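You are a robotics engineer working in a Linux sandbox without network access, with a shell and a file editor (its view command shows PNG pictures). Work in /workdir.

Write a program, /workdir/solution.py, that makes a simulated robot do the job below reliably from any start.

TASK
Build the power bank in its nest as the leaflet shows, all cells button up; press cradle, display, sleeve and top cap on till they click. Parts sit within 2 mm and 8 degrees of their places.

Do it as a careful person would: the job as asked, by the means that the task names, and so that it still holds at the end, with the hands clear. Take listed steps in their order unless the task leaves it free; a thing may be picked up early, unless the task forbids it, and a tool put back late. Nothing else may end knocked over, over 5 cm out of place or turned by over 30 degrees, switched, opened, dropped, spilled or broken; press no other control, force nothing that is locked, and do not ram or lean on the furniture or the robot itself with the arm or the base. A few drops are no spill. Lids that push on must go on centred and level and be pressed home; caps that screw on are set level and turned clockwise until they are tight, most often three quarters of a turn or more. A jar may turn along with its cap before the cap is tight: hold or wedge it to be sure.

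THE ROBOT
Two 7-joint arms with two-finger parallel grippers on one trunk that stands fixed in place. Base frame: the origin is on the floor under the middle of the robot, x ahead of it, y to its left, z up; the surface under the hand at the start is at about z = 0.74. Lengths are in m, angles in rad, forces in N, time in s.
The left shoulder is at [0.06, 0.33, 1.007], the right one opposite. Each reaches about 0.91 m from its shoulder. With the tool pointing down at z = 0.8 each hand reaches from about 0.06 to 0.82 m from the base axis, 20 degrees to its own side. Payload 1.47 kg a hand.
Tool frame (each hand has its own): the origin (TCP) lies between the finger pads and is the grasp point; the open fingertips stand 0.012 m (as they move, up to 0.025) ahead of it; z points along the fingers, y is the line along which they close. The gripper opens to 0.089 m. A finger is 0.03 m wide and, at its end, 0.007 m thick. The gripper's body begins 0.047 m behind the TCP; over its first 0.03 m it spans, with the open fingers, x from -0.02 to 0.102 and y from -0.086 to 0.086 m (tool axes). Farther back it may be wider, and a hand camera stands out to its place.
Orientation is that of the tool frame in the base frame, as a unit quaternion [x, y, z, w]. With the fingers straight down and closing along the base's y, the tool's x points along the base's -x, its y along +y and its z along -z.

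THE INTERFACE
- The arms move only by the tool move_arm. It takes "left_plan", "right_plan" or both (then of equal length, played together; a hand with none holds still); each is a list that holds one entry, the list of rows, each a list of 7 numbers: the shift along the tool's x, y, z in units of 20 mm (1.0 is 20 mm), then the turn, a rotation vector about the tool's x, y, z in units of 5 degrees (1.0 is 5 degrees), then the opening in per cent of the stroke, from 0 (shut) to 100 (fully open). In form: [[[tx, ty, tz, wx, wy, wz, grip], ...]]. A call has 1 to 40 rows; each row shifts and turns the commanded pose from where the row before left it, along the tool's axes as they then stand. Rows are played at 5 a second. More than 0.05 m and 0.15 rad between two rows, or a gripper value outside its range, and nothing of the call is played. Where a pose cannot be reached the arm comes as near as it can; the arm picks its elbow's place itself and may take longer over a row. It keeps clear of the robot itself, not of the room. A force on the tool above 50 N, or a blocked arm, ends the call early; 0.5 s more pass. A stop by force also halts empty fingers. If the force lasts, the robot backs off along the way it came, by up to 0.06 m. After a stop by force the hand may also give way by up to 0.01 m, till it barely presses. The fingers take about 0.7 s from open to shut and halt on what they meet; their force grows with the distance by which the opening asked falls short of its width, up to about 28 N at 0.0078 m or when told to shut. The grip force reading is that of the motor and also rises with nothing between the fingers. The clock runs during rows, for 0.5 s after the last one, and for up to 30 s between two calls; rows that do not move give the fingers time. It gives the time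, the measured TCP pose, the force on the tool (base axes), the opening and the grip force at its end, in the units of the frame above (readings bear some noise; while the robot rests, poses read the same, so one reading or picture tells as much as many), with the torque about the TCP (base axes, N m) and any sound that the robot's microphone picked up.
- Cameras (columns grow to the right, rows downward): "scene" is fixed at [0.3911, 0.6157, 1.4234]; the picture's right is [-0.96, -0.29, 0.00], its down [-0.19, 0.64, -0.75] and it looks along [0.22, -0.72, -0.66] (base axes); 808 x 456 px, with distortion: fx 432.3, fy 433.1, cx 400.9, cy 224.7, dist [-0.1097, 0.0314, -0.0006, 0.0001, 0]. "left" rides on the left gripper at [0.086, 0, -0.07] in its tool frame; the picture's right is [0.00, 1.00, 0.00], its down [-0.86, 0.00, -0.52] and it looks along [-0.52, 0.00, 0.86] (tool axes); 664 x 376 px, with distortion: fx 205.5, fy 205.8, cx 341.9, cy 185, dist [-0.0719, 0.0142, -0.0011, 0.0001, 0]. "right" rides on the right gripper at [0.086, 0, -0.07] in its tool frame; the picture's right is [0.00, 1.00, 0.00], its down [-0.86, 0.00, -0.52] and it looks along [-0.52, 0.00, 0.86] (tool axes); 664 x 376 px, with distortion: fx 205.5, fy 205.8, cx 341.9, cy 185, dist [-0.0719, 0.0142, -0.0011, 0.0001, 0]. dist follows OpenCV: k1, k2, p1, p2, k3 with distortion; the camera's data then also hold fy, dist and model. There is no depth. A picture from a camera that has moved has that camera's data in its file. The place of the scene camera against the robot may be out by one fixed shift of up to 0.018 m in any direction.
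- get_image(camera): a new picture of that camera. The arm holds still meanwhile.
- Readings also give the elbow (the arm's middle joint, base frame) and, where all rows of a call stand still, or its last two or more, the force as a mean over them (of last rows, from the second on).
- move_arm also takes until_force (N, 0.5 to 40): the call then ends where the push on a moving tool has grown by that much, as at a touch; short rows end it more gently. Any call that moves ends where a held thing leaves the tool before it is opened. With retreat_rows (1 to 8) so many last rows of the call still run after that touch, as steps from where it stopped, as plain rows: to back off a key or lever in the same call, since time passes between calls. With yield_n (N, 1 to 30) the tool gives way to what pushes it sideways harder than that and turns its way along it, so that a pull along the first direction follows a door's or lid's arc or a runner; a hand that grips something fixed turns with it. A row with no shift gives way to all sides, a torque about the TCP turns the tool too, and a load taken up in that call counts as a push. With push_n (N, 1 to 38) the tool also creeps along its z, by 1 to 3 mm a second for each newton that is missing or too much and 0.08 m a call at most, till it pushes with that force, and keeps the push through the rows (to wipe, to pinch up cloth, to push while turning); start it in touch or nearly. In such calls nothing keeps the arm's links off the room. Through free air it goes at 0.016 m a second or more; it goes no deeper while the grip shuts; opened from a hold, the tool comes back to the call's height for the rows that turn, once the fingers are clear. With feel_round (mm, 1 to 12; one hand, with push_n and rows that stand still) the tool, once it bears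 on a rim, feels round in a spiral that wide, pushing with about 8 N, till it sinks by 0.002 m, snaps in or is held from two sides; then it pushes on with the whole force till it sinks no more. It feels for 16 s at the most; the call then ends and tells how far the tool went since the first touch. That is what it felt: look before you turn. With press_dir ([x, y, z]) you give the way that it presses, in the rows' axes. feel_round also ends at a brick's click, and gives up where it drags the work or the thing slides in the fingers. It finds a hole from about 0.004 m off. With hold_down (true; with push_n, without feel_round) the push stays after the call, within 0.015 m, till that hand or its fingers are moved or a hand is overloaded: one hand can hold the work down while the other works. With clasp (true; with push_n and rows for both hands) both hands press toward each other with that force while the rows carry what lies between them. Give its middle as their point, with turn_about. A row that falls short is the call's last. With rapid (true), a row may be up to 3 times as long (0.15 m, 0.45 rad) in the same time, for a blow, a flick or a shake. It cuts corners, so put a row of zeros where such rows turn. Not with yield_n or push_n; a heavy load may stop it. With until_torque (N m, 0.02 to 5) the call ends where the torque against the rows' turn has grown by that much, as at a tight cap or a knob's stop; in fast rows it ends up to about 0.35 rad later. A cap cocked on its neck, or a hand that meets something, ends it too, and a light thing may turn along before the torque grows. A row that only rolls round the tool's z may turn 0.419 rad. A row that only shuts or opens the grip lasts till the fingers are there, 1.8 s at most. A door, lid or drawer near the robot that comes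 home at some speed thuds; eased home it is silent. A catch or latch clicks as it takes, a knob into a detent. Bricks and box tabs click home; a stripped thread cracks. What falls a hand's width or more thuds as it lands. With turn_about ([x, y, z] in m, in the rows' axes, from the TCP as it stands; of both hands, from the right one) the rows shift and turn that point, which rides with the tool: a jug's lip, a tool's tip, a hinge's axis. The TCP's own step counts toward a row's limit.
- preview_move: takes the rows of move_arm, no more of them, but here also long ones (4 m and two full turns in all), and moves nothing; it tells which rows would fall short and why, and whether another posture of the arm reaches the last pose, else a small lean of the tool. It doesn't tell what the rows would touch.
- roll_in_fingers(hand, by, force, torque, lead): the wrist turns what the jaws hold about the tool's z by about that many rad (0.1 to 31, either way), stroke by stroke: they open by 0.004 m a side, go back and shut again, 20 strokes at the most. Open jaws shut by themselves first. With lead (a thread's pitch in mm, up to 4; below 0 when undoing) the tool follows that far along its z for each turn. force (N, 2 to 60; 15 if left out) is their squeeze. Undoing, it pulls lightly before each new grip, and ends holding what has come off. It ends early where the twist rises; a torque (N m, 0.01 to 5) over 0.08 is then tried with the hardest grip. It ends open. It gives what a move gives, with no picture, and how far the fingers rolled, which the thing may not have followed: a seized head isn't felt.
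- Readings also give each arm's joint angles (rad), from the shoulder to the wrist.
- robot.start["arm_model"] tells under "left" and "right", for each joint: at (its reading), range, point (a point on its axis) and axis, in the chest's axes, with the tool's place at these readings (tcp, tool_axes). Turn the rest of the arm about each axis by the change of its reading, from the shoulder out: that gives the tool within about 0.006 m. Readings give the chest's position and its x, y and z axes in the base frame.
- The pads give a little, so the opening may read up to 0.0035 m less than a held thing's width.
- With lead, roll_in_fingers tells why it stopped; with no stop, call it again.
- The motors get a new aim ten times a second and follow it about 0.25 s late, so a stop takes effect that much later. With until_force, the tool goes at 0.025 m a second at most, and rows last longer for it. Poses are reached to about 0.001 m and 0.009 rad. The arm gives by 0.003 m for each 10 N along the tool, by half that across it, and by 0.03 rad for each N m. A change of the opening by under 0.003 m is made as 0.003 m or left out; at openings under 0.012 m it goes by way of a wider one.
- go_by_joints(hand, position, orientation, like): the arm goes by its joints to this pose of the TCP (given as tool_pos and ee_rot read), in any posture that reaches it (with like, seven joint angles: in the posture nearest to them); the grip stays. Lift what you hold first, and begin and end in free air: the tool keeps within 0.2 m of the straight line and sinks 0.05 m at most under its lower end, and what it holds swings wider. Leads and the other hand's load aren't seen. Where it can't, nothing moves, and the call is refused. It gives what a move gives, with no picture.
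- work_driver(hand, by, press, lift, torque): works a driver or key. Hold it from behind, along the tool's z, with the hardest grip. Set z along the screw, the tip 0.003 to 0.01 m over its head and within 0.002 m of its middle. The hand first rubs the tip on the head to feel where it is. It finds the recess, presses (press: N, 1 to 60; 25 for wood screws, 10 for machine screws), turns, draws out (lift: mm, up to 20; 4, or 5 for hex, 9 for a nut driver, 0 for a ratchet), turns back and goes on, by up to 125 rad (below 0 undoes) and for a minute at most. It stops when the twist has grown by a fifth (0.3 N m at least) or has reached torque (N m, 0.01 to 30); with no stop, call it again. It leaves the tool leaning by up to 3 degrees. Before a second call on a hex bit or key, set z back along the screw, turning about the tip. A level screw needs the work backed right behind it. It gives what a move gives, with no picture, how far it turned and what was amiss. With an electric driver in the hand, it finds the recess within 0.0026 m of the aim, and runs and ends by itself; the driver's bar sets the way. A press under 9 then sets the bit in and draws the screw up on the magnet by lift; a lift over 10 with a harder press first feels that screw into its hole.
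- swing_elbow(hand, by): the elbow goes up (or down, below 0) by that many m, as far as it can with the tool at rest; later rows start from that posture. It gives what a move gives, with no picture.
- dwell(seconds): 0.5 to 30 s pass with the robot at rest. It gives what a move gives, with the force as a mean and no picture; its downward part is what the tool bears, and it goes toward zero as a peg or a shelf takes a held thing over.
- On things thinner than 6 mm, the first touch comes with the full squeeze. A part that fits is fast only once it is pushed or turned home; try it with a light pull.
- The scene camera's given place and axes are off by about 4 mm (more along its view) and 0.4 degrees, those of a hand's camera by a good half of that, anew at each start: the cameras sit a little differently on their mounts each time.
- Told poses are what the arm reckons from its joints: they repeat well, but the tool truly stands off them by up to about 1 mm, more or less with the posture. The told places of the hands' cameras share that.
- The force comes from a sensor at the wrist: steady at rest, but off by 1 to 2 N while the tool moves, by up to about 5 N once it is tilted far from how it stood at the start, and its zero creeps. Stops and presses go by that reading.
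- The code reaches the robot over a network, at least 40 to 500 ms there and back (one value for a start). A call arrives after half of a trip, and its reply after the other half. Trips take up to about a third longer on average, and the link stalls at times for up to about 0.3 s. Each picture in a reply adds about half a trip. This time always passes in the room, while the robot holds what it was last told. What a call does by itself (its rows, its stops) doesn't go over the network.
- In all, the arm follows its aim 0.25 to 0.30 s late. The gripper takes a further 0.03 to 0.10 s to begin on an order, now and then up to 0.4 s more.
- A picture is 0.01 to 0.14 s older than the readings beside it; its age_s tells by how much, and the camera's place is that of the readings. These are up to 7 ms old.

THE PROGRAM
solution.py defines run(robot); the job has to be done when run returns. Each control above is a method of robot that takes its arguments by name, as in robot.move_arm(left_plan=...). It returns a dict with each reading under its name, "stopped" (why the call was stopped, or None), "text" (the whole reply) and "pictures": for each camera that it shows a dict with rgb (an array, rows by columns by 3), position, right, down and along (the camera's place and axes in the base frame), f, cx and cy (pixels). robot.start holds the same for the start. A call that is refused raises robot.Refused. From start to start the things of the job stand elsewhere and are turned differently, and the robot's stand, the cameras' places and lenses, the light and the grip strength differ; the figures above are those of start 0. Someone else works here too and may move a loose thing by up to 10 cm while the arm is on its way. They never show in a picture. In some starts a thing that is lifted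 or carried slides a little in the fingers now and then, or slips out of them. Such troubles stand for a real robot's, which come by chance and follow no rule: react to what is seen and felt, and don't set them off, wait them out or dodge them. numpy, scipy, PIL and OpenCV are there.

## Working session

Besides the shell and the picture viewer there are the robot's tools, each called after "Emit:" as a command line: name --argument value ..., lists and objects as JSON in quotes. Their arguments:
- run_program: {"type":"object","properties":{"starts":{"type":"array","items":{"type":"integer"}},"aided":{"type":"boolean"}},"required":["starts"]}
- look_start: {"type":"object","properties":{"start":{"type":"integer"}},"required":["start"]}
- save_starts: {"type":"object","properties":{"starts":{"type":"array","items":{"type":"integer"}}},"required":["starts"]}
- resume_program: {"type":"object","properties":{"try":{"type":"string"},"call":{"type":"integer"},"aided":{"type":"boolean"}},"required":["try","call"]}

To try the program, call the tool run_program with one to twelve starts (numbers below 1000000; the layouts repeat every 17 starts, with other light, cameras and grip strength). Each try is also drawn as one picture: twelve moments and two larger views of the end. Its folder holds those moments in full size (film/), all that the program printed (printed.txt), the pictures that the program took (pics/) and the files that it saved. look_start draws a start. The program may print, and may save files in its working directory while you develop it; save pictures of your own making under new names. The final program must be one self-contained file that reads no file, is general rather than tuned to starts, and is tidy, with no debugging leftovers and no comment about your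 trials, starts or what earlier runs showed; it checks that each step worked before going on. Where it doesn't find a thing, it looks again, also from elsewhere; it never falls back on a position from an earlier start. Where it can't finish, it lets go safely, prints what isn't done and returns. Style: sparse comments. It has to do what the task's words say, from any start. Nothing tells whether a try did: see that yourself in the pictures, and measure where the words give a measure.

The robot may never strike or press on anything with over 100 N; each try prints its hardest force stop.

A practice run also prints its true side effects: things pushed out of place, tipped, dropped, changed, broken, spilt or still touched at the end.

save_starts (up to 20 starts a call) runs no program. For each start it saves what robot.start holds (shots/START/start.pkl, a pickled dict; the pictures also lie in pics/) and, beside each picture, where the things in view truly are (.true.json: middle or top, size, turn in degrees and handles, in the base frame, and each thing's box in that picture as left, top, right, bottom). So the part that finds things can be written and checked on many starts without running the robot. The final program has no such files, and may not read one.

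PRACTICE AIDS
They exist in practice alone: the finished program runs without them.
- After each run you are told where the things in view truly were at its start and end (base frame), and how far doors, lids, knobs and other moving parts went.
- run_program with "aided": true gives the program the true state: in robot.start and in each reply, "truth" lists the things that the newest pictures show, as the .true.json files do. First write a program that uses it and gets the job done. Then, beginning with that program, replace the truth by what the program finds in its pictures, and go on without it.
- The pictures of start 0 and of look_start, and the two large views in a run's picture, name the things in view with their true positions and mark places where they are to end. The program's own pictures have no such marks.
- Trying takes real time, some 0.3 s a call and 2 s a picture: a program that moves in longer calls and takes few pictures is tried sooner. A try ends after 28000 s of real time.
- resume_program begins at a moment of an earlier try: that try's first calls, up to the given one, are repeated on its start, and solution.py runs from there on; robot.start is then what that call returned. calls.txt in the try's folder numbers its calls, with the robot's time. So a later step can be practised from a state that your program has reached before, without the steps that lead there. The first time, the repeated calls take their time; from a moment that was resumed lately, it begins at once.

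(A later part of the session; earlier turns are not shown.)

```bash
cd /workdir && cat src/e_arm.py src/f_find.py | head -420
```

```text
# ---------------------------------------------------------------- one arm

CAMERA = shift(0.086, 0, -0.07) @ spin('y', -31.13) @ spin('z', 90)
GIVE = 0.5 * MM  # for each newton


class Chain:
    """An arm's kinematics, solved with the elbow straight above the line from shoulder to wrist."""

    def __init__(self, start, hand):
        model = start['arm_model'][hand]
        chest = pose(start['chest position'], np.array(start['chest axes']).T)
        self.zero, self.limits = np.array(model['at']), np.array(model['range'])
        self.points = apply(chest, model['point'])
        self.axes = np.array([unit(chest[:3, :3] @ axis) for axis in model['axis']])
        self.tool = chest @ pose(model['tcp'], np.array(model['tool_axes']).T)
        self.shoulder = self.points[0]

    def forward(self, joints):
        turns = Rotation.from_rotvec(self.axes * (joints - self.zero)[:, None]).as_matrix()
        T, points, axes = np.eye(4), [], []
        for turn, point, axis in zip(turns, self.points, self.axes):
            points.append(T[:3, :3] @ point + T[:3, 3])
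            axes.append(T[:3, :3] @ axis)
            T = T @ pose(point - turn @ point, turn)
        return T @ self.tool, np.array(points), np.array(axes)

    def solve(self, T, stretch=0.0):
        """Joint angles for this tool pose, or None if it is not comfortably in reach."""
        wrist = T[:3, 3] - 0.247 * T[:3, 2] - self.shoulder
        if not 0.2 < norm(wrist) < 0.725 + stretch:
            return None
        joints = np.array([np.arctan2(wrist[1], wrist[0]) * np.sign(self.axes[0, 2]), 0.2, 0, 1.9, 0, 1.1, 0])
        now, _, axes = self.forward(joints)
        joints[6] = np.radians(yaw_of(inv(now) @ T)) * np.sign(axes[6] @ now[:3, 2])
        free = [0, 1, 3, 4, 5, 6]
        for _ in range(30):
            now, points, axes = self.forward(joints)
            error = np.r_[T[:3, 3] - now[:3, 3], 0.3 * rotvec(T @ inv(now))]
            if norm(error) < 2e-4:
                joints[6] = wrap(joints[6], 2 * np.pi)
                room = min(*(joints - self.limits[:, 0]), *(self.limits[:, 1] - joints), 2.4 - abs(joints[4]),
                           joints[5] + 0.05, 10 * (0.66 - norm(points[5] - self.shoulder)))
                return joints if room > 0.2 - 10 * stretch else None
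            jacobian = np.vstack([np.cross(axes, now[:3, 3] - points).T, 0.3 * axes.T])[:, free]
            step = jacobian.T @ np.linalg.solve(jacobian @ jacobian.T + 5e-5 * np.eye(6), error)
            joints[free] += step * min(1, 0.5 / np.abs(step).max())
        return None

    def within_reach(self, T):
        inward = unit((self.shoulder - T[:3, 3]) * (1, 1, 0))
        nearer = (pose(inward * way) @ T for way in np.arange(0, 0.1, 0.01))
        return next((pulled for pulled in nearer if self.solve(raised(pulled, 0.01)) is not None), T)


class Arm:
    """`aim` is the pose that the robot was last told (a guess unless `sure`), `load` the thing in the hand, `held`
    its pose there (`taken` at first) and `bias` what makes this arm's readings agree with the other's."""

    def __init__(self, robot, hand):
        self.robot, self.hand = robot, hand
        self.side = 1 if hand == 'left' else -1
        self.chain = Chain(robot.start, hand)
        self.mount, self.bias = CAMERA, np.zeros(3)
        self.clicks, self.load, self.held, self.taken, self.width = 0, None, None, None, 0.0
        self.read(robot.start)
        self.aim, self.sure, self.jaws = self.T.copy(), False, min(self.opening, STROKE)

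    def read(self, reply):
        hand = self.hand
        self.T = pose(self.bias + reply[hand + '_tool_pos'], Rotation.from_quat(reply[hand + '_ee_rot']).as_matrix())
        self.joints = np.array(reply[hand + '_joint angles'])
        self.force = np.array(reply[hand + '_contact_force'])
        self.opening = reply[hand + '_opening']
        self.stopped = reply['stopped'] or ''
        self.clicks += len(re.findall('click|snap', reply['text']))

    def rebase(self, offset):
        self.bias, self.T, self.aim = self.bias + offset, pose(offset) @ self.T, pose(offset) @ self.aim

    def take(self, thing, held):
        self.load, self.held, self.taken, self.width = thing, held, held, self.opening

    def check_hold(self):
        if self.load and ('left the tool' in self.stopped or self.opening < max(0.4 * self.width, self.width - 0.006)):
            thing, self.load = self.load, None
            thing.T, thing.lost = self.T @ self.held, True
            raise Trouble(f'the {thing.kind.name} slipped out of the fingers')

    def play(self, poses, **options):
        """One call of move_arm through these poses; gives those that are left after a stop."""
        poses = [self.aim] + poses
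        steps = [inv(a) @ b for a, b in zip(poses, poses[1:])]
        rows = [[*(s[:3, 3] / 0.02).tolist(), *(rotvec(s) / np.radians(5)).tolist(), 100 * self.jaws / STROKE]
                for s in steps]
        try:
            self.read(self.robot.move_arm(**{self.hand + '_plan': [np.round(rows, 6).tolist()]}, **options))
        except self.robot.Refused as refusal:
            raise Trouble(f'a move was refused: {refusal}') from None
        row = re.search(r'row (\d+)', self.stopped)
        row = min(int(row[1]), len(rows)) if row else len(rows)
        self.aim, way = poses[row].copy(), poses[row][:3, 3] - poses[row - 1][:3, 3]
        if "row's line" in self.stopped:
            self.aim[:3, 3] += way * (way @ (self.T[:3, 3] - self.aim[:3, 3])) / (way @ way + 1e-14)
        lag = offsets(inv(self.aim) @ self.T)
        adrift = max(norm(lag[:3]) / 5, norm(lag[3:]) / 1.7) * (norm(self.force) < 2)
        if adrift > 3 and not options:
            self.stopped = self.stopped or 'a pose is out of reach'
        if 'push_n' in options:
            self.aim, self.sure = pose(-GIVE * self.force) @ self.T, False
        elif adrift > 1 or self.stopped and "row's line" not in self.stopped:
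            self.aim, self.sure = self.T.copy(), False
        self.check_hold()
        return poses[row:]

    def move(self, *stations, jaws=None, stride=0.03, **options):
        """Sets the jaws, then goes straight from station to station; tells whether it got there."""
        poses = []
        if jaws is not None:
            self.jaws, poses = float(np.clip(jaws, 0, STROKE)), [self.aim] * 2
        for start, end in zip((self.aim, *stations), stations):
            way, turn = end[:3, 3] - start[:3, 3], rotvec(inv(start) @ end)
            n = max(1, int(np.ceil(max(norm(way) / stride, norm(turn) / 0.12) - 1e-6)))
            poses += [pose(way * i / n) @ start @ twist(np.r_[0, 0, 0, turn * i / n]) for i in range(1, n + 1)]
        rest = self.play(poses[:40], **options) + poses[40:]
        if 'left the tool' in self.stopped or poses[40:] and not self.stopped:
            return self.move(*rest, stride=stride, **options)
        return not self.stopped

    def go(self, *stations, **options):
        if not self.move(*stations, **options):
            raise Trouble(f'the {self.hand} arm was stopped: {self.stopped}')

    def by_joints(self, T, joints, splits=2):
        """Goes by the joints; a way that the robot refuses is tried in two halves."""
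        try:
            self.read(self.robot.go_by_joints(hand=self.hand, position=(T[:3, 3] - self.bias).tolist(),
                                              orientation=Rotation.from_matrix(T[:3, :3]).as_quat().tolist(),
                                              like=joints.tolist()))
        except self.robot.Refused:
            if not splits:
                return self.go(T)
            halfway = (self.joints + joints) / 2
            between = self.chain.forward(halfway)[0]
            self.by_joints(raised(between, max(0, min(T[2, 3], self.T[2, 3]) - between[2, 3])), halfway, splits - 1)
            return self.by_joints(T, joints, splits - 1)
        self.sure = norm(T[:3, 3] - self.T[:3, 3]) < 3 * MM and not self.stopped
        self.aim = (T if self.sure else self.T).copy()
        self.check_hold()
        if self.stopped and 'left the tool' not in self.stopped:
            raise Trouble(f'the {self.hand} arm was stopped: {self.stopped}')

    def raise_elbow(self):
        with contextlib.suppress(self.robot.Refused):
            self.read(self.robot.swing_elbow(hand=self.hand, by=0.15))
        log('elbow', np.degrees(self.joints), self.stopped)

    def trim(self, height):
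        """Corrects the small error with which a height was reached."""
        for _ in range(3):
            if 0.3 * MM < abs(height - self.T[2, 3]) < 2 * MM:
                self.move(raised(self.aim, 0.7 * (height - self.T[2, 3])))

    def feel(self):
        self.play([self.aim] * 2, push_n=4, feel_round=2.5, press_dir=(-self.aim[2, :3]).tolist())

    def push(self, force, floor):
        """Presses down till a click, this force or this height, leaning against the way in which the arm gives."""
        clicks, idle = self.clicks, self.force.clip(-0.5, 0.5)
        out = unit((self.T[:3, 3] - self.chain.shoulder) * (1, 1, 0))
        lean = Rotation.from_rotvec(-0.004 * np.cross(out, UP)).as_matrix()
        for _ in range(12):
            way = -4 * (UP + 0.3 * out) + 0.25 * (self.force - idle) * (1, 1, 0)
            self.move(pose(self.aim[:3, 3] + way * MM, lean @ self.aim[:3, :3]))
            log('  push', (self.T[:3, 3] - (0, 0, floor)) / MM, round(180 - tilt_of(self.T), 1), self.force, self.clicks - clicks, self.stopped)
            if self.stopped or self.clicks > clicks or self.force[2] > force or self.T[2, 3] < floor:
                break
        self.move(self.T, stride=0.012)

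    def look(self):
        data = self.robot.get_image(camera=self.hand)['pictures'][self.hand]
        axes = Rotation.from_matrix(np.array([data['right'], data['down'], data['along']]).T).as_matrix()
        return Picture(data, pose(self.T[:3, 3], axes @ CAMERA[:3, :3].T), self.mount, self.opening)


# ---------------------------------------------------------------- finding things

GRID = 2 * MM
AREA = np.dstack(np.meshgrid(np.arange(0.2, 0.88, GRID), np.arange(-0.56, 0.56, GRID)))
RAYS = np.dstack([*np.meshgrid(np.arange(-450, 450), np.arange(-250, 250)), np.full((500, 900), 200)]) / 800


def ramp(value, zero, one):
    return np.clip((value - zero) / (one - zero), 0, 1)


def tones(colours):
    """How much each pixel looks like the named materials; the colours are balanced on the green mat."""
    total = colours.clip(0).sum(-1) + 0.03
    r, g, b = np.moveaxis((colours.clip(0) + 0.01) / total[..., None], -1, 0)
    glow, grey = np.log(total), ramp(np.maximum(np.maximum(r, g), b), 0.48, 0.41)
    return dict(mat=ramp(g, 0.45, 0.5), teal=ramp((b - r) / g, 0.34, 0.42) * ramp(g - b, 0.05, 0.12),
                red=ramp(r - g, 0.2, 0.4) * ramp(b, 0.27, 0.22), warm=ramp(r - b, 0.08, 0.2) * ramp(g - b, 0.02, 0.07),
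                pink=ramp(r - g, 0.08, 0.16) * ramp(b - g, -0.02, 0.02), blue=ramp(b, 0.42, 0.5), grey=grey,
                pale=grey * ramp(glow, 0.6, 1.2), dark=grey * ramp(glow, 0.6, 0.1),
                black=ramp(g, 0.5, 0.44) * ramp(glow, -0.8, -1.4), dim=ramp(glow, -0.4, -0.8), glow=glow, green=4 * g)


class Thing:
    def __init__(self, kind, T):
        self.kind, self.T, self.lost, self.stuck, self.score = kind, T, False, 0, 0.0

    @property
    def middle(self):
        return apply(self.T, self.kind.shape.middle)

    @property
    def top(self):
        return np.r_[self.middle[:2], apply(self.T, self.kind.shape.corners)[:, 2].max()]

    def turn_over(self):
        self.T = self.kind.turned(self.T, spin('y', 180))

    def take_after(self, poses):
        """A thing that looks the same on its head is taken to have kept the end up that it had in the first pose."""
        if self.kind in (CRADLE, BUTTON, SLEEVE) and self.T[:3, 2] @ (UP / 2 + sum(T[:3, 2] for T in poses[:1])) < 0:
            self.turn_over()


@functools.cache
def dots(kind):
    """Points spread over a kind's faces."""
    points = []
    for a, b, c, d in kind.shape.quads:
        u, v = (np.linspace(0, 1, min(int(norm(side) / (1.5 * MM)) + 2, 90)) for side in (b - a, d - a))
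        u, v = u[:, None, None], v[:, None]
        points.append(((1 - v) * (a + u * (b - a)) + v * (d + u * (c - d))).reshape(-1, 3))
    points = np.concatenate(points)
    points = points[np.argsort(-np.abs(points - kind.shape.middle).sum(1))]
    return points[np.unique(np.round(points / (3.5 * MM)), axis=0, return_index=True)[1]]


def dots_of(things):
    return np.concatenate([np.zeros((0, 3))] + [apply(thing.T, dots(thing.kind)) for thing in things])


def quads_of(things):
    return np.concatenate([np.zeros((0, 4, 3))] + [apply(thing.T, thing.kind.shape.quads) for thing in things])


def merged(things, T):
    """The things as one shape at T."""
    return Shape([(corners, thing.kind.name + shade) for thing in things for corners, (_, shade)
                  in zip(apply(inv(T) @ thing.T, thing.kind.shape.quads) / MM, thing.kind.shape.faces)])


def balanced(picture):
    light = blur(picture.light, 0.7)
    green = (light[..., 1] > 2 * light[..., 0]) & (light[..., 1] > 1.3 * light[..., 2])
    if green.mean() > 0.04:
        return light * np.float32([0.137, 0.55, 0.31]) / np.median(light[green], 0)
    return light * 0.8 / np.median(light[:len(light) // 2], (0, 1))


class View:
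    """What a picture shows apart from the hand and the things that are known already."""

    def __init__(self, picture, known):
        self.picture, self.colours = picture, balanced(picture)
        self.near = self.draw(np.concatenate([picture.hand, quads_of(known)]))

    def draw(self, quads):
        near = rasterize(apply(inv(self.picture.frame), quads), 200, 450, 250, 900, 500)[1]
        return cv2.dilate(near.astype(np.float32), np.ones((5, 5)))

    def locate(self, rays):
        """Where points of the camera's frame lie among the RAYS, and how well they are seen."""
        depth = np.maximum(rays[..., 2], 1e-3)
        spots = (rays[..., :2] / depth[..., None] * 200 + (450, 250)).astype(np.float32)
        free = cv2.remap(self.near, spots, None, cv2.INTER_NEAREST) * (depth + 3 * MM) < 1
        return spots, (free * (0.25 ** 2 / np.einsum('...i,...i', rays, rays)) ** 3).astype(np.float32)

    def at(self, points):
        """Tones at these points, and how well they are seen."""
        rays = apply(inv(self.picture.frame), points)
        colours, inside = self.picture.sample(rays, self.colours)
        return tones(colours), inside * self.locate(rays)[1]


def nearest(views, thing):
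    """The pictures that show a thing best."""
    worth = [view.at(apply(thing.T, thing.kind.shape.corners)[None])[1].mean() for view in views]
    return [views[i].picture for i in np.argsort(worth)[::-1][:3] if worth[i] > 0.05 * max(worth)]


class Traces:
    """Where the views have a kind's colour and differ from the first pictures: from -1 for no to 1 for yes."""

    def __init__(self, bench, kind, views):
        def without(things, others):
            return [t for t in things if not any(o.kind is t.kind and norm(o.middle - t.middle) < 5 * MM for o in others)]

        self.bench, self.kind, self.maps = bench, kind, {}
        gone, come = quads_of(without(bench.at_first, bench.things)), quads_of(without(bench.things, bench.at_first))
        mat = np.array([flat(*(bench.mat + [[0.005], [-0.005]]).T.flat, bench.table + MAT, '')[0][0]])
        for view, earlier in itertools.product(views, bench.first_pictures):
            step = inv(earlier.frame) @ view.picture.frame
            if norm(offsets(step)) < 8:
                now, inside = view.picture.sample(RAYS, view.colours)
                then, tone = earlier.sample(apply(step, RAYS), balanced(earlier))[0], tones(now)
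                ratio = np.log((now.clip(0) + 0.03) / (then.clip(0) + 0.03))
                shadow = blur(ratio.mean(2, keepdims=True).clip(-1, 0), 3)
                change = np.linalg.norm(np.where(view.near[..., None], 2 * (ratio - shadow), ratio) @ VIVID, axis=2)
                bared = 0.4 + 0.6 * (view.draw(mat) > 0) * (view.near == 0)
                unknown = grow(view.draw(gone) > 0, 3) | (earlier is view.picture)
                change = np.where(view.draw(come), 0.45, np.where(unknown, bared, ramp(change, 0.3, 0.7)))
                colour = tone[kind.tone] + tone['grey'] * (kind.tone in ('pale', 'dark')) + tone['dim'] * (kind is SLEEVE)
                self.maps[view] = (inside * (2 * change * np.minimum(colour, 1) - 1)).astype(np.float32)
        face = np.array([(1, a, b) for a in (-0.75, -0.25, 0.25, 0.75) for b in (-0.75, -0.25, 0.25, 0.75)])
        box = np.concatenate([np.roll(side * face, axis, 1) for axis in range(3) for side in (-1, 1)])
        self.box, self.patches = box * kind.size / 2, np.trunc(box) * kind.size.prod() / kind.size / 32

    def cover(self, middles, turns):
        """How much of the outlines of the kind's box at these poses lies on traces, and how much beside them."""
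        points = (middles[:, None] + self.box @ turns.transpose(0, 2, 1)).astype(np.float32)
        yes = no = np.full(len(middles), 1e-9)
        for view in sorted(self.maps, key=lambda view: norm(view.picture.frame[:3, 3] - middles[0]))[:4]:
            spots, weight = view.locate(apply(inv(view.picture.frame), points))
            weight = weight ** 0.25
            area = np.abs(unit(middles[0] - view.picture.frame[:3, 3]) @ turns @ self.patches.T)
            seen = area * weight * cv2.remap(self.maps[view], spots, None, cv2.INTER_LINEAR)
            yes, no = yes + seen.clip(0).sum(1), no - seen.clip(None, 0).sum(1)
        return yes, no

    def seeds(self):
        size, slices = self.kind.size, []
        heights = self.bench.ground(AREA[::2, ::2]) + size.min() / 2 + np.reshape((0, 0.02, 0.05, 0.085), (4, 1, 1))
        for z in heights:
            trace, total = 0, 0.3
            for view, image in self.maps.items():
                spots, weight = view.locate(apply(inv(view.picture.frame), np.dstack([AREA[::2, ::2], z])))
                seen = cv2.remap(image, spots, None, cv2.INTER_LINEAR)
                trace, total = trace + weight ** 0.25 * seen.clip(0), total + weight ** 0.25 * np.abs(seen)
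            share = (trace / total) ** 2
            slices.append(blur(share, np.median(size) / 6 / GRID) - 0.9 * blur(share, size.max() / 3 / GRID))
        for spot in peaks(np.max(slices, 0).clip(0) ** 0.5, 5, 0.3 * size.max() + 0.004):
            yield np.r_[AREA[::2, ::2][spot], heights[(np.argmax(slices, 0)[spot], *spot)]]

    def guesses(self):
        """Breeds poses that cover the traces, one brood for each side that may be up."""
        random, size = np.random.default_rng(0), self.kind.size
        known = dots_of(self.bench.things + self.bench.stands)
        for seed in self.seeds() if self.maps else ():
            floor, broods = self.bench.ground(seed[:2], margin=-0.03), []
            perch = known[np.linalg.norm(known[:, :2] - seed[:2], axis=1) < size.max() / 2, 2].max(initial=floor + 2 * MM)
            for rest in (UPRIGHT, ON_SIDE, ON_END)[:3 if self.kind.period else 2]:
                turns = Rotation.from_rotvec(np.outer(random.uniform(0, 7, 1200), UP)).as_matrix() @ rest[0][:3, :3]
                middles = seed + random.normal(0, size.max() / 6, (1200, 3)) * (1, 1, 0.5)
                for spread in (1, 1, 1, 0.7, 0.7, 0.5, 0.5, 0.3, 0):
                    depth = np.abs(turns[:, 2]) @ size / 2
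                    middles[:, 2] = np.clip(middles[:, 2] - depth, floor - 2 * MM, perch) + depth
                    yes, no = self.cover(middles, turns)
                    worth = yes * (1 - 0.1 * np.arccos(np.abs(turns[:, 2]).max(1) - 1e-9)) - 0.6 * no
                    best = np.repeat(np.argsort(-worth)[:50], 12)
                    noise = random.normal(0, spread, (600, 6)) * (np.arange(600) % 12 > 0)[:, None]
                    middles = middles[best] + noise[:, :3] * size.max() / 25
                    turns = Rotation.from_rotvec(0.13 * noise[:, 3:]).as_matrix() @ turns[best]
                broods.append((worth.max(), pose(middles[0], turns[0])))
            yield [T @ flip @ pose(-self.kind.shape.middle) for worth, T in broods for flip in UPRIGHT + HALF_TURNS
                   if all(worth >= other - 0.4 * abs(other) for other, _ in broods)]

    def share(self, T):
        yes, no = self.cover(apply(T, [self.kind.shape.middle]), T[None, :3, :3])
        return yes[0] / (yes[0] + no[0])


def slice_through(views, z):
    """Tones and edge directions on a surface of height z, averaged over the views."""
    sums, total = {}, 0.003
    for view in views:
        seen, weight = view.at(np.dstack([AREA, np.broadcast_to(z, AREA.shape[:2])]))
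        weight = cv2.erode(weight, np.ones((3, 3)))
        slopes = [cv2.Sobel(seen[name], -1, 1, 0) + 1j * cv2.Sobel(seen[name], -1, 0, 1) for name in ('glow', 'green')]
        edge = sum(s * s for s in slopes) / (sum(np.abs(s) ** 2 for s in slopes) + 0.1)
        for name, value in dict(seen, cos=edge.real, sin=edge.imag).items():
            sums[name] = sums.get(name, 0) + value * weight
        total = total + weight
    return {name: (value / total).astype(np.float32) for name, value in sums.items()}


def peaks(score, count, spacing):
    score = score.copy()
    for _ in range(count):
        row, column = np.unravel_index(score.argmax(), score.shape)
        if score[row, column] < 0.15:
            return
        yield row, column
        cv2.circle(score, (int(column), int(row)), int(spacing / GRID), 0, -1)


def outline_scores(layers, kind, size):
    """For each spot, how well an oblong of that size and the kind's tone suits, and at which turn."""
    n = int(norm(size[:2]) / 2 / GRID) + 5
    spots = (np.arange(-n, n + 1) + 1j * np.arange(-n, n + 1)[:, None]) * GRID
    best, turn = np.zeros(layers['glow'].shape, np.float32), np.zeros(layers['glow'].shape)
    padded = [fft.next_fast_len(side + 2 * n, True) for side in best.shape]
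    spectra = {name: fft.rfft2(layers.get(name, layers[kind.tone]), padded) for name in ('tone', 'cos', 'sin')}

    def mean(weights, **factors):
        product = sum(spectra[name] * fft.rfft2((factor * weights / weights.sum()).astype(np.float32), padded)
                      for name, factor in factors.items())
        return fft.irfft2(product, padded)[n:n + best.shape[0], n:n + best.shape[1]]

    for yaw in np.arange(0, 180, 5 if n > 15 else 15):
        local, facing = spots * np.exp(-1j * np.radians(yaw)), np.exp(2j * np.radians(yaw))
        x, y = np.abs(local.real) - size[0] / 2, np.abs(local.imag) - size[1] / 2
        out = np.maximum(x, y)
        inside, outside = mean(out < -GRID / 2, tone=1), mean((out > GRID) & (out < 4 * GRID), tone=1)
```

```bash
cd /workdir && cat src/e_arm.py src/f_find.py | tail -n +421
```

```text
        edges = np.minimum(*(mean(np.exp(-(out / GRID) ** 2) * (s * x > s * y), cos=s * facing.real, sin=s * facing.imag)
                             for s in (-1, 1)))
        score = np.minimum(inside / kind.share, 1) ** 2 * (edges + 0.5 * (inside - outside))
        turn[score > best] = yaw
        best = np.maximum(best, score)
    return best, turn


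class Bench:
    """The table with its mat, the leaflet and everything that has been found on it."""

    def __init__(self, pictures):
        self.table, self.things, self.stands, self.decoys, self.failed = 0.74, [], [], [], []
        self.first_pictures, self.at_first = pictures, []
        views = [View(picture, []) for picture in pictures]
        green = slice_through(views, self.table + MAT)['mat'] > 0.5
        outlines, _ = cv2.findContours(cv2.morphologyEx(green.astype(np.uint8), cv2.MORPH_CLOSE, np.ones((5, 5))),
                                       cv2.RETR_EXTERNAL, cv2.CHAIN_APPROX_NONE)
        rim = AREA[0, 0] + max(outlines, key=cv2.contourArea)[:, 0] * GRID
        middle = (rim.min(0) + rim.max(0)) / 2
        self.mat = np.array([[self.commonest(rim[side * (rim[:, i] - middle[i]) > 0, i]) for i in (0, 1)] for side in (-1, 1)])
        self.leaflet = self.find_leaflet(slice_through(views, self.table))

    @staticmethod
    def commonest(values):
        return values[np.argmax((np.abs(values - values[:, None]) < GRID / 2).sum(1))]

    def find_leaflet(self, layers):
        """The leaflet's foot is the long step from dull to bright behind the mat."""
        glow, green = layers['glow'], layers['mat']
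        step = (np.roll(glow, -1, 1) - np.roll(glow, 1, 1)).clip(-0.4, 0.4) * (1 - np.roll(green, 2, 1))
        step[np.abs(AREA[..., 0] - self.mat[1, 0] - 0.03) > 0.05] = 0
        best = (-1, None)
        for yaw in np.arange(-10, 10.1, 0.5):
            line = np.zeros((211, 41), np.float32)
            line[np.arange(211), np.round(20 - (np.arange(211) - 105) * np.tan(np.radians(yaw))).astype(int)] = 1
            score = cv2.filter2D(step, -1, line, borderType=cv2.BORDER_CONSTANT)
            if score.max() > best[0]:
                best = score.max(), shift(*AREA.reshape(-1, 2)[score.argmax()], self.table) @ spin('z', yaw)
        return Thing(LEAFLET, best[1])

    def ground(self, xy, soft=1e-6, margin=0.0):
        inside = np.minimum(xy - self.mat[0], self.mat[1] - xy).min(-1) + margin
        return self.table + MAT * ramp(inside, -soft, soft)

    def grounded(self, kind, T):
        """T made level and put on the ground, or on a stand."""
        middle = apply(T, kind.shape.middle)
        level = levelled(pose(middle, T[:3, :3]), 60) @ pose(-kind.shape.middle)
        gap = apply(level, kind.shape.corners)[:, 2].min() - self.ground(middle[:2])
        near = not self.stands or any(norm((stand.middle - middle)[:2]) < 0.03 for stand in self.stands)
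        return raised(level, STAND * (kind in STANDS and near and gap > STAND / 2) - gap)

    def settled(self, kind, T):
        level = self.grounded(kind, T)
        change = offsets(inv(T) @ level)
        return level if norm(change[:3]) < 3.7 and norm(change[3:]) < 2.5 else T

    def lies_flat(self, kind, T):
        even = np.ptp(self.ground(apply(T, kind.shape.corners)[:, :2], 2 * MM)) == 0
        return even and norm(offsets(inv(T) @ self.grounded(kind, T))) < 0.8

    def unrest(self, kind, T):
        """How unlikely it is that a thing lies like this: sunk into something, or with nothing to bear it."""
        points, middle = apply(T, dots(kind)), apply(T, kind.shape.middle)
        gaps = points[:, 2] - self.ground(points[:, :2], 3 * MM)
        others = dots_of(self.around(middle))
        touching = cKDTree(others).query(points, distance_upper_bound=4.5 * MM)[0] < 1
        core = (kind.size / 2 - 2.6 * MM) * (1 if kind.period else (0.75, 0.75, 1)) * (kind in (CELL, DISPLAY, BUTTON))
        pierced = (np.abs(apply(inv(T), others) - kind.shape.middle) < core).all(1).any()
        feet = (points - middle)[(gaps < 3 * MM) | touching, :2]
        overhang = -(feet @ np.transpose(circle(0, 0, 1))).max(0, initial=-1).min()
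        return ramp(-gaps.min(), 2 * MM, 6 * MM) + ramp(overhang, 0, 6 * MM) + 2 * pierced

    def novelty(self, thing, pictures):
        """The share of the edges round a thing that it explains and the other things do not."""
        others = [other for other in self.around(thing.middle) if other is not thing]
        shapes, left = (merged(others + [thing], thing.T), merged(others, thing.T)), np.ones(2)
        for picture in pictures:
            window = Window(picture, thing.kind.shape, thing.T)
            window.valid &= grow(window.draw(quads_of([thing]), 1)[1] > window.draw(quads_of(others), 1)[1], 4)
            both, bare = (window.compare(shape, thing.T) or dict(left=0, whole=0) for shape in shapes)
            left += both['left'], bare['left'] + both['whole'] - bare['whole']
        return 1 - left[0] / left[1]

    def ceiling(self, carried):
        """The height above which the way is free."""
        tops = [thing.top[2] for thing in self.things if thing is not carried and not thing.lost]
        return max(tops + [self.table + MAT + CELL.size[2]]) + 0.02

    def has_room_for(self, tool):
        """Whether the hand keeps to the table's width."""
        return np.abs(gripper_corners(tool, STROKE / 2)[:, 1] - self.mat[:, 1].mean()).max() < 0.52

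    def all(self, kind):
        return [thing for thing in self.things if thing.kind is kind]

    def around(self, point):
        return [other for other in self.things + self.stands if norm(other.middle - point) < 0.18] + [self.leaflet]

    def missing(self):
        return [kind for kind in KINDS if len(self.all(kind)) < kind.count]

    def outline_guesses(self, kind, rests, views):
        size = np.abs(rests[0][:3, :3]) @ kind.size
        ground = self.ground(AREA, max(size[:2]) / 2)
        layers = slice_through(views, ground + (kind.level if rests is UPRIGHT else size[2]))
        score, turn = outline_scores(layers, kind, size)
        turns = (0, 90) if kind is SLEEVE and rests is not UPRIGHT else (0, 180) if kind.period == 360 else (0,)
        for spot in peaks(score, 5, min(size[:2]) / 2 + 0.008):
            middle = shift(*AREA[spot], ground[spot] + size[2] / 2)
            yield (score[spot] * (1 if rests is kind.rests[0] else 0.85),
                   [middle @ spin('z', turn[spot] + yaw) @ rest @ pose(-kind.shape.middle)
                    for yaw in turns for rest in rests])

    def cell_guesses(self, views):
        """Teal spots near the ground, each with the rod through it that is teal in all views; then pale tops."""
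        ground = self.ground(AREA, 0.005)
        score = blur(slice_through(views, ground + 0.012)['teal'] ** 2
                     + 0.5 * slice_through(views, ground + 0.04)['teal'] ** 2, 2.5)
        turns = np.array([spin('z', yaw) @ spin('y', tilt) for tilt in range(0, 91, 15)
                          for yaw in (range(0, 360, 15) if tilt else [0])])
        probes = [(x, y, z) for z in (-26, -13, 0, 13, 26) for x, y in circle(0, 0, 4.5, 4)]
        probes = np.array(probes + [(x, y, 32) for x, y in circle(0, 0, 4.5, 4)]) * MM
        shifts = np.array(list(itertools.product(range(-30, 31, 3), range(-30, 31, 3), [0]))) * MM
        axes = turns[:, :3, 2]
        for spot in peaks(score, 4, 0.014):
            foot = np.r_[AREA[spot], ground[spot]]
            middles = foot + shifts[:, None] + np.outer(0.0325 * axes[:, 2] + 0.009 * np.hypot(*axes[:, :2].T), UP)
            near = np.linalg.norm(np.cross(middles - foot - 0.012 * UP, axes), axis=2) < 0.007 + 0.007 * axes[:, 2] ** 50
            middles, chosen = middles[near], turns[np.nonzero(near)[1]]
            seen = [view.at(middles[:, None] + probes @ chosen[:, :3, :3].transpose(0, 2, 1)) for view in views]
            teal, pale = (sum(tone[name] * w ** 0.3 for tone, w in seen) / (sum(w ** 0.3 for _, w in seen) + 0.1)
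                          for name in ('teal', 'pale'))
            stance, teal = np.digitize(chosen[:, 2, 2], (0.01, 0.99)), teal[:, :-4].mean(1)
            worth = teal * (1 + 0.7 * pale[:, -4:].mean(1) * (stance == 2))
            best = [i for i in (np.argmax(worth * (stance == k)) for k in range(3)) if worth[i] > worth.max() - 0.2]
            yield teal.max(), [pose(middles[i]) @ chosen[i] @ flip @ pose(-CELL.shape.middle)
                               for i in best for flip in UPRIGHT + FLIPPED]
        tops = slice_through(views, ground + CELL.size[2])['pale']
        for spot in peaks(blur(tops, 1.5) - 1.5 * blur(tops, 6), 2, 0.014):
            yield 0.4, [shift(*AREA[spot], ground[spot])]

    def guesses(self, kind, views, rests):
        return self.cell_guesses(views) if kind is CELL else self.outline_guesses(kind, rests, views)

    def views(self, pictures):
        return [View(picture, self.things + self.stands + [self.leaflet]) for picture in pictures]

    def examine(self, kind, poses, views, tumbled=False):
        """The best fit from these poses in the nearest views; a thing that has tumbled is tried in other ways too."""
        pictures = nearest(views, Thing(kind, poses[0]))
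        zooms, cover = (0.5, 1.0) if kind.size.max() > 0.05 else (1.0,), quads_of(self.things)

        def attempt(T, pictures, zooms, rounds, free=tumbled):
            leeway = (5, 5, 5, 15, 15, 15) if free else (5, 5, 4, 8, 8, 8)
            if not free and self.lies_flat(kind, T):
                leeway = (5, 5, 5 if kind in STANDS and not self.stands else 0.3 if tumbled else 1, 0.5, 0.5, 8)
            match = fit(kind.shape, T, pictures, leeway, zooms, cover, rounds)
            match.score *= min(1, match.contrast / kind.contrast)
            if tumbled and rounds > 4:
                match.score = min(match.score, (match.score + 2 * self.novelty(Thing(kind, match.T), pictures)) / 2.5)
                match.score -= 0.02 * free + 0.15 * self.unrest(kind, match.T)
            return match

        def sift(poses):
            if len(poses) > 4:
                rough = sorted((attempt(T, pictures[:2], zooms[:1], 4) for T in poses), key=lambda match: -match.score)
                poses = [match.T for match in rough[:3]]
            return [attempt(T, pictures, zooms, 8) for T in poses]

        best, random = Match(kind.shape, poses[0], []), np.random.default_rng(len(views))
        if not tumbled:
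            return best_of(sift(poses))
        while True:
            matches = sift(poses)
            matches.append(attempt(self.grounded(kind, best_of(matches).T), pictures, zooms, 8, free=False))
            before, best = best, best_of([best, *matches])
            if best.score < before.score + 0.02:
                return best
            scatter = np.repeat([kind.size.max() / 40, 0.2], 3)
            turns = [twist(random.normal(0, scatter)) for _ in range(8)] + HALF_TURNS + ON_SIDE + ON_END
            poses = [kind.turned(best.T, turn) for turn in turns]

    def is_taken(self, thing):
        return any(norm(other.middle - thing.middle) < 0.008 for other in self.all(thing.kind))

    def confirm(self, thing, views):
        """Adds a thing if it is seen where it is thought to lie."""
        kind, pictures = thing.kind, nearest(views, thing)
        match = fit(kind.shape, thing.T, pictures, (2, 2, 1, 1, 1, 3), cover=quads_of(self.things))
        seen = Thing(kind, match.T)
        log('  confirm', kind.name, round(float(match.score), 2), round(self.novelty(seen, pictures), 2), offsets(inv(thing.T) @ match.T), quiet=True)
        if (match.score > kind.good - 0.08 and norm(seen.middle - thing.middle) < 4 * MM and not match.reversed
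                and self.novelty(seen, pictures) > kind.good / 2):
            self.things.append(thing)

    def search(self, kind, pictures):
        """Adds the things of this kind that lie as they usually do."""
        while kind in self.missing():
            views, best = self.views(pictures), (0, None)
            for hint, poses in self.guesses(kind, views, kind.rests[0]):
                if 0.9 * hint < best[0]:
                    continue
                match = self.examine(kind, poses, views)
                thing = Thing(kind, self.settled(kind, match.T))
                log('  found', kind.name, round(float(hint), 2), round(float(match.score), 2), thing.middle / MM, round(tilt_of(thing.T)), quiet=True)
                if match.score > kind.good and hint * match.score > best[0] and not self.is_taken(thing):
                    best = hint * match.score, thing
                    if kind.count > 1 and match.score > 0.55:
                        break
            if not best[1]:
                return
            self.things.append(best[1])

    def likeliest(self, kind, pictures, hunches):
        """Where a missing thing of this kind seems to be, however it lies."""
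        views, best = self.views(pictures), (0.1, None)
        traces = Traces(self, kind, views)
        guesses = [*traces.guesses(), *(poses for rests in kind.rests for _, poses in self.guesses(kind, views, rests))]
        guesses = [(max(map(traces.share, poses)), poses) for poses in guesses]
        guesses += [(max(traces.share(T), 0.7), [T]) for T in hunches if self.unrest(kind, T) < 1]
        for share, poses in sorted(guesses, key=lambda guess: -guess[0]):
            weight = min(1, 0.3 + share)
            if share < 0.25 or best[0] > weight * (kind.good + 0.2):
                break
            if best[1] and best[0] > kind.good and norm(Thing(kind, poses[0]).middle - best[1].middle) < 3 * MM:
                continue
            match = self.examine(kind, poses, views, tumbled=True)
            thing = Thing(kind, match.T)
            doubt = 0.2 * sum(d.kind is kind and norm(d.middle - thing.middle) < 0.012 for d in self.decoys)
            log('  likely', kind.name, round(float(share), 2), round(float(match.score), 2), thing.middle / MM, round(tilt_of(thing.T)), len(poses), quiet=True)
            if weight * (match.score - doubt) > best[0] and not self.is_taken(thing):
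                best = weight * (match.score - doubt), thing
        return best[1]
```

```bash
cd /workdir && cat src/g_plan.py
```

```text
# ---------------------------------------------------------------- choosing grasps

PITCHES = (0, 10, 20, 30, 45, 60, 90, 120, 135, 150, 180)
STANDOFF = shift(-0.04, 0, -0.09)
SIDES, ENDS, ALL_ROUND = np.eye(4), spin('z', 90), [spin('z', yaw) for yaw in range(0, 180, 15)]

# Where the jaws may close along y (mm): frame, half length, lowest and highest z, width, depth of a good bite, cost.
PINCHES = {
    PLATE: [(SIDES, 39, -1.8, 1, 38.4, 2.8, 0), (ENDS, 19, -1.8, 1, 79, 2.8, 3)],
    CRADLE: [(SIDES, 41, 0, 28, 42.3, 12, 0), (ENDS, 21, 0, 28, 83, 12, 4)],
    CELL: [(frame, 0, 0, 64.2, 18.4, 12, 0) for frame in ALL_ROUND]
          + [(frame @ shift(z=0.0326) @ spin('x', 90), 3, -3, 3, 65.3, 6, 12) for frame in (SIDES, ENDS)],
    SPACER: [(SIDES, 41, 0, 10.4, 42.3, 8, 0), (ENDS, 20, 0, 10.4, 83, 8, 4)],
    BAR: [(SIDES, 7, 1, 7.6, 2.1, 4.8, 0), (ENDS, 5, -2, 1.2, 78.3, 3.2, 15)],
    BOARD: [(SIDES, 38, -4, 1.7, 36.8, 5.7, 0), (shift(-0.026), 7, 4, 11.8, 22.7, 7, 9)],
    DISPLAY: [(SIDES, 12, 0, 9.5, 14, 6, 0), (ENDS, 7, 0, 9.5, 24, 6, 0.2)],
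    BUTTON: [(frame, 0, 0, 10, 8.7, 6.5, 0) for frame in ALL_ROUND],
    SLEEVE: [(SIDES, 43, 0, 82, 46.8, 20, 0), (shift(z=0.041) @ spin('x', 90), 43, -23, 23, 82, 15, 4)]
            + [(shift(x) @ ENDS, 22, 0, 82, 1.8, 9, 30) for x in (-0.0429, 0.0429)],
    CAP: [(SIDES, 43, 4, 13, 46.8, 7, 0)],
}


@functools.cache
def holds(kind):
    """Ways to hold a kind: tool poses in its frame, jaw widths, and costs that favour a deep, central bite."""
    found = []
    for frame, half, low, high, width, depth, price in PINCHES[kind]:
        x, z = (a.ravel() for a in np.meshgrid(np.arange(-half, half + 0.1), np.arange(high, low - 0.2, -0.1)))
        wanted = ((np.abs(x) < 14.5) & (z > high - depth)).sum()
        for pitch in {wrap(sign * p) for p in PITCHES for sign in (-1, 1)}:
            turn = downward((0, 0, 0), 0, pitch)
            across, along = x * turn[0, 0] + z * turn[2, 0], x * turn[0, 2] + z * turn[2, 2]
            for middle in high * turn[2, 0] + np.arange(-100, 101, 4):
                under = np.flatnonzero(np.abs(across - middle) < (14.5 if half else 12.5))
                under = under[np.argsort(along[under])]
                for bite in (1, 0.7, 0.45):
                    touched = under[:int(bite * wanted)]
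                    if len(touched) == int(bite * wanted):
                        cost = (price + 8 * (1 - bite) ** 2 + (x[touched].mean() / 12) ** 2
                                + ((across[touched].mean() - middle) / 12) ** 2)
                        tip = max(along[touched[-1]], along[touched[0]] + 2.7)
                        tool = frame @ turn @ shift(middle * MM, 0, tip * MM - tip_ahead(width * MM))
                        found += [(tool @ flip, width * MM, cost) for flip in (np.eye(4), np.diag([-1, -1, 1, 1]))]
    return [np.array(column) for column in zip(*found)]


@functools.cache
def gripper_boxes(opening):
    """Lowest and highest corners of boxes round the gripper, in the tool's frame."""
    y, tip = opening / 2 / MM, tip_ahead(opening) / MM
    jaw = [(16, y, y + 7, -38, 0), (8, y + 7, y + 14.2, -48, -7.8), (16, y + 2, y + 19, -55, -38),
           (16, y + 2, y + 31, -75, -43), (16, 13, y + 42, -80, -52)]
    boxes = [((-x, min(s * y0, s * y1), tip + z0), (x, max(s * y0, s * y1), tip + z1))
             for x, y0, y1, z0, z1 in jaw for s in (-1, 1)]
    boxes += [((-22, -50, -77), (22, 50, -47)), ((-62, -50, -290), (68, 50, -75)), ((68, -22, -110), (118, 22, -58))]
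    return np.array(boxes) * MM


def gripper_corners(tool, opening):
    return apply(tool, gripper_boxes(opening)[:, list(itertools.product((0, 1), repeat=3)), range(3)].reshape(-1, 3))


def clearance(tool, opening, points):
    boxes = gripper_boxes(opening)
    points = apply(inv(tool), points)
    points = points[((points > boxes.min((0, 1)) - 0.02) & (points < boxes.max((0, 1)) + 0.02)).all(1)][:, None]
    outside = np.maximum(boxes[:, 0] - points, points - boxes[:, 1]).clip(0)
    return np.sqrt(np.einsum('ijk,ijk->ij', outside, outside).min(initial=0.02 ** 2))


def apart(*grasps):
    """How near the grippers come to each other when they share a thing, at the most."""
    a, b = (grasp.hold[:3, :3].T for grasp in grasps)
    axes = np.r_[a, b, np.cross(a[:, None], b).reshape(-1, 3)]
    axes /= np.linalg.norm(axes, axis=1, keepdims=True) + 1e-6
    a, b = (np.r_[gripper_corners(grasp.hold, grasp.width), gripper_corners(grasp.hold, grasp.opening)]
            .reshape(-1, 8, 3) @ axes.T for grasp in grasps)
    return np.maximum(a.min(1)[:, None] - b.max(1), b.min(1) - a.max(1)[:, None]).max(2).min()


def backed_off(tool, opening, kind, T):
    """The tool drawn back along its fingers until they are over the thing at T."""
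    tips = gripper_corners(tool, opening)[:16, 2].min()
    return tool @ shift(z=(apply(T, kind.shape.corners)[:, 2].max() + 0.007 - tips) / tool[2, 2])


def wrist_cost(joints):
    return 0.5 * (joints[6] / 2) ** 4 + 0.1 * joints[6] ** 2


def cost_of(grasps):
    return sum(grasp.cost for grasp in grasps) if grasps else np.inf


Grasp = collections.namedtuple('Grasp', 'cost arm hold width opening goal')


class Planner:
    """Chooses how to take a thing that lies at T."""

    def __init__(self, bench, arms, thing, T=None):
        self.bench, self.arms, self.thing, self.kind = bench, arms, thing, thing.kind
        self.T, self.ceiling, self.strains = thing.T if T is None else T, bench.ceiling(thing), {}
        others = [other for other in bench.things + [bench.leaflet] if other is not thing]
        others += [stand for stand in bench.stands if norm((stand.T - self.T)[:3, 3]) > 4 * MM]
        self.points = dots_of(others)

    def crowding(self, T, hold, opening, least):
        """Cost of the gripper's way to the thing at T; infinite if it comes nearer to anything than `least`."""
        tool = T @ hold
        corners, away = gripper_corners(tool, opening), backed_off(tool, opening, self.kind, T)
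        floor = (corners[:, 2] - self.bench.ground(corners[:, :2], margin=0.012)).min()
        if floor < 0.4 * MM or not self.bench.has_room_for(away) or clearance(hold, opening, dots(self.kind)) < 1.2 * MM:
            return np.inf
        points, room = self.points[np.abs(self.points - tool[:3, 3] + 0.08 * tool[:3, 2]).max(1) < 0.22], np.inf
        for stage in (tool, (tool + away) / 2, away, raised(away, 0.025)):
            room = min(room, clearance(stage, opening, points))
            if room < least:
                return np.inf
        return 4 * ramp(room, 6 * least, 0) ** 2 + 2 * ramp(floor, 3 * MM, 0) ** 2

    def strain(self, arm, T, hold):
        """Cost of the arm's posture at a hold, and high enough over it to carry the thing."""
        tool = T @ hold
        key = arm, *np.round(tool[:3] * (20, 20, 20, 100)).flat
        if key not in self.strains:
            rise = self.ceiling - apply(T, self.kind.shape.corners)[:, 2].min()
            across = -arm.side * (tool[1, 3] - 0.15 * tool[1, 2])
            joints = arm.chain.solve(raised(tool, max(rise, 0) + 0.015)) if across < 0.17 else None
            failed = sum(norm(offsets(inv(other) @ tool)) < 25 for other in self.bench.failed)
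            self.strains[key] = np.inf if joints is None or arm.chain.solve(tool) is None else (
                wrist_cost(joints) + 0.3 * joints[4] ** 2 + ramp(across, -0.15, 0.15) + failed ** 3)
        return self.strains[key]

    def ranked(self, *places):
        """The holds that lean little at all these places, each with its width and cost, the cheapest first."""
        poses, widths, costs = holds(self.kind)
        for place in places:
            lean = np.degrees(np.arccos(np.clip(-poses[:, :3, 2] @ place[2, :3], -1, 1)))
            costs = np.where((lean < 62) & (np.abs(poses[:, :3, 1] @ place[2, :3]) < 0.7),
                             costs + (lean / (22 if place is self.T else 18)) ** 2 + 5 * (lean > 52), np.inf)
        return [(poses[i], widths[i], costs[i]) for i in np.argsort(costs) if costs[i] < np.inf]

    def squeeze(self, hold, width):
        """Cost of getting the open jaws round the thing where it lies, and their opening."""
        openings = min(width + 0.011, STROKE), min(width + 0.005, STROKE)
        return min((self.crowding(self.T, hold, opening, 1.5 * MM) + 0.7 * i, opening) for i, opening in enumerate(openings))

    def best(self, goals, drop=0.0):
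        """A cheap grasp that brings the thing to one of the goals, which all have the same side up."""
        best = Grasp(np.inf, *[None] * 5)
        for tried, (hold, width, cost) in enumerate(self.ranked(self.T, goals[0]) if goals else ()):
            if cost + 0.7 + tried / 400 >= best.cost:
                break
            if cost + 0.3 + min(self.strain(arm, self.T, hold) for arm in self.arms) >= best.cost:
                continue
            squeeze, opening = self.squeeze(hold, width)
            for arm, goal in itertools.product(self.arms, goals):
                total = cost + squeeze + self.strain(arm, self.T, hold)
                total += self.strain(arm, goal, hold) if total < best.cost else 0
                total += self.crowding(raised(goal, drop), hold, width + 0.004, 0.4 * MM) if total < best.cost else 0
                if total < best.cost:
                    best = Grasp(total, arm, hold, width, opening, goal)
        return [best] if best.arm else []

    def takings(self):
        """Grasps of the thing where it is, whatever becomes of it."""
        for arm in self.arms:
            if arm.load is self.thing:
                return [Grasp(0, arm, inv(arm.held), arm.width, min(arm.width + 0.006, STROKE), None)]
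        found = []
        for hold, width, cost in self.ranked(self.T):
            if len(found) < 250 and min(self.strain(arm, self.T, hold) for arm in self.arms) < np.inf:
                squeeze, opening = self.squeeze(hold, width)
                grasps = [Grasp(cost + squeeze + self.strain(arm, self.T, hold), arm, hold, width, opening, None)
                          for arm in self.arms]
                found += [grasp for grasp in grasps if grasp.cost < np.inf]
        return sorted(found, key=lambda grasp: grasp.cost)

    def meeting(self, first, second):
        """Cost and pose of the thing in the air where both hands can hold it."""
        key = first.arm, *np.round(np.r_[first.hold[:3, :3], second.hold[:3, :3]], 2).flat
        if key not in self.strains:
            line = unit(first.hold[:3, 2] - second.hold[:3, 2]) * second.arm.side
            turn = pose(R=Rotation.align_vectors([(0, 1, 0)], [line])[0].as_matrix())
            options = []
            for roll in range(0, 360, 30):
                T = shift(0.43, 0, self.ceiling) @ spin('y', roll) @ turn @ pose(-self.kind.shape.middle)
                rise = 0.03 + self.ceiling - min(gripper_corners(T @ g.hold, g.opening)[:, 2].min() for g in (first, second))
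                T, cost = raised(T, rise), 10 * rise
                for grasp, back in itertools.product((first, second), (np.eye(4), STANDOFF)):
                    joints = grasp.arm.chain.solve(T @ grasp.hold @ back) if cost < np.inf else None
                    cost += np.inf if joints is None else wrist_cost(joints) / 2 + 3 * max((T @ grasp.hold)[2, 2], 0)
                options.append((cost, T))
            self.strains[key] = min(options, key=lambda option: option[0])
        return self.strains[key]

    def relay(self, goals, drop=0.0):
        """Two grasps that bring the thing to one of the goals by passing it from hand to hand."""
        firsts, best, limit = self.takings(), [], np.inf
        for hold, width, cost in self.ranked(goals[0])[:200] if firsts and goals else ():
            cost += 2 * min(cost, 3)
            for arm in self.arms if cost + firsts[0].cost + 2 < limit else ():
                extra, i = min((self.strain(arm, goal, hold)
                                + self.crowding(raised(goal, drop), hold, width + 0.004, 0.4 * MM), i)
                               for i, goal in enumerate(goals))
                second = Grasp(cost + extra, arm, hold, width, min(width + 0.011, STROKE), goals[i])
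                for first in firsts:
                    facing = -first.hold[:3, 2] @ hold[:3, 2]
                    total = first.cost + second.cost + 2 * (1 - facing)
                    if first.arm is arm or facing < -0.1 or total + 1 >= limit or (room := apart(first, second)) < MM:
                        continue
                    strain, meeting = self.meeting(first, second)
                    total += strain + 5 * ramp(room, 6 * MM, 0) ** 2
                    if total < limit:
                        best, limit = [first._replace(cost=total - second.cost, goal=meeting), second], total
        return best

    def shuffle(self):
        """A grasp that at least brings the thing to an open place, as nearly upright as may be."""
        now = self.T[2, :3]
        sides = [*np.eye(3)[:2], *-np.eye(3)[:2]] if self.kind.period else [unit(now * (1, 1, 0) + 1e-9)]
        best, limit = [], np.inf
        for up in (UP, *sides, -UP):
            size = self.kind.size
            steady = np.abs(up) @ size < 4 * size.min() or abs(up[2]) == 1
            if steady and up @ now > -0.6 and 40 * (1 - up[2]) < limit:
                grasps = self.best(self.free_places(pose(R=Rotation.align_vectors([UP], [up])[0].as_matrix())))
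                if cost_of(grasps) + 40 * (1 - up[2]) < limit:
                    best, limit = grasps, cost_of(grasps) + 40 * (1 - up[2])
        return best

    def free_places(self, rest):
        """Poses on bare parts of the mat that are easy to reach, with the given side up."""
        size = np.abs(rest[:3, :3]) @ self.kind.size
        if not self.kind.period and abs(rest[2, 2]) < 0.1:
            size[2] = self.kind.size[0]
        radius = norm(size[:2]) / 2
        spots = np.array(list(itertools.product(*(np.arange(a + radius + 0.005, b - radius, 0.01)
                                                  for a, b in self.bench.mat.T))))
        room = cKDTree(self.points[:, :2]).query(spots)[0] - radius
        worth = np.minimum(room, 0.04) - 0.1 * np.linalg.norm(spots - (0.52, self.T[1, 3] / 2), axis=1)
        worth[(room < 0.004) | (spots[:, 0] > 0.69)] = -np.inf
        if abs(self.T[1, 3]) > 0.15 or len(self.arms) == 1:
            worth[spots[:, 1] * (self.arms[0].side if len(self.arms) == 1 else np.sign(self.T[1, 3])) < -0.1] = -np.inf
        places = []
        while len(places) < 48 and worth.max() > -np.inf:
            spot = spots[worth.argmax()]
            worth[np.linalg.norm(spots - spot, axis=1) < 0.06] = -np.inf
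            middle = shift(*spot, self.bench.table + MAT + size[2] / 2)
            places += [middle @ spin('z', yaw) @ rest @ pose(-self.kind.shape.middle) for yaw in range(0, 360, 30)]
        return places

    def free_stands(self):
        others = [other for other in self.bench.all(self.kind) if other is not self.thing]
        return [stand.T @ spin('z', yaw) for stand in self.bench.stands for yaw in (0, 180)
                if stand.kind is STANDS.get(self.kind) and all(norm(t.middle - stand.middle) > 0.015 for t in others)]
```

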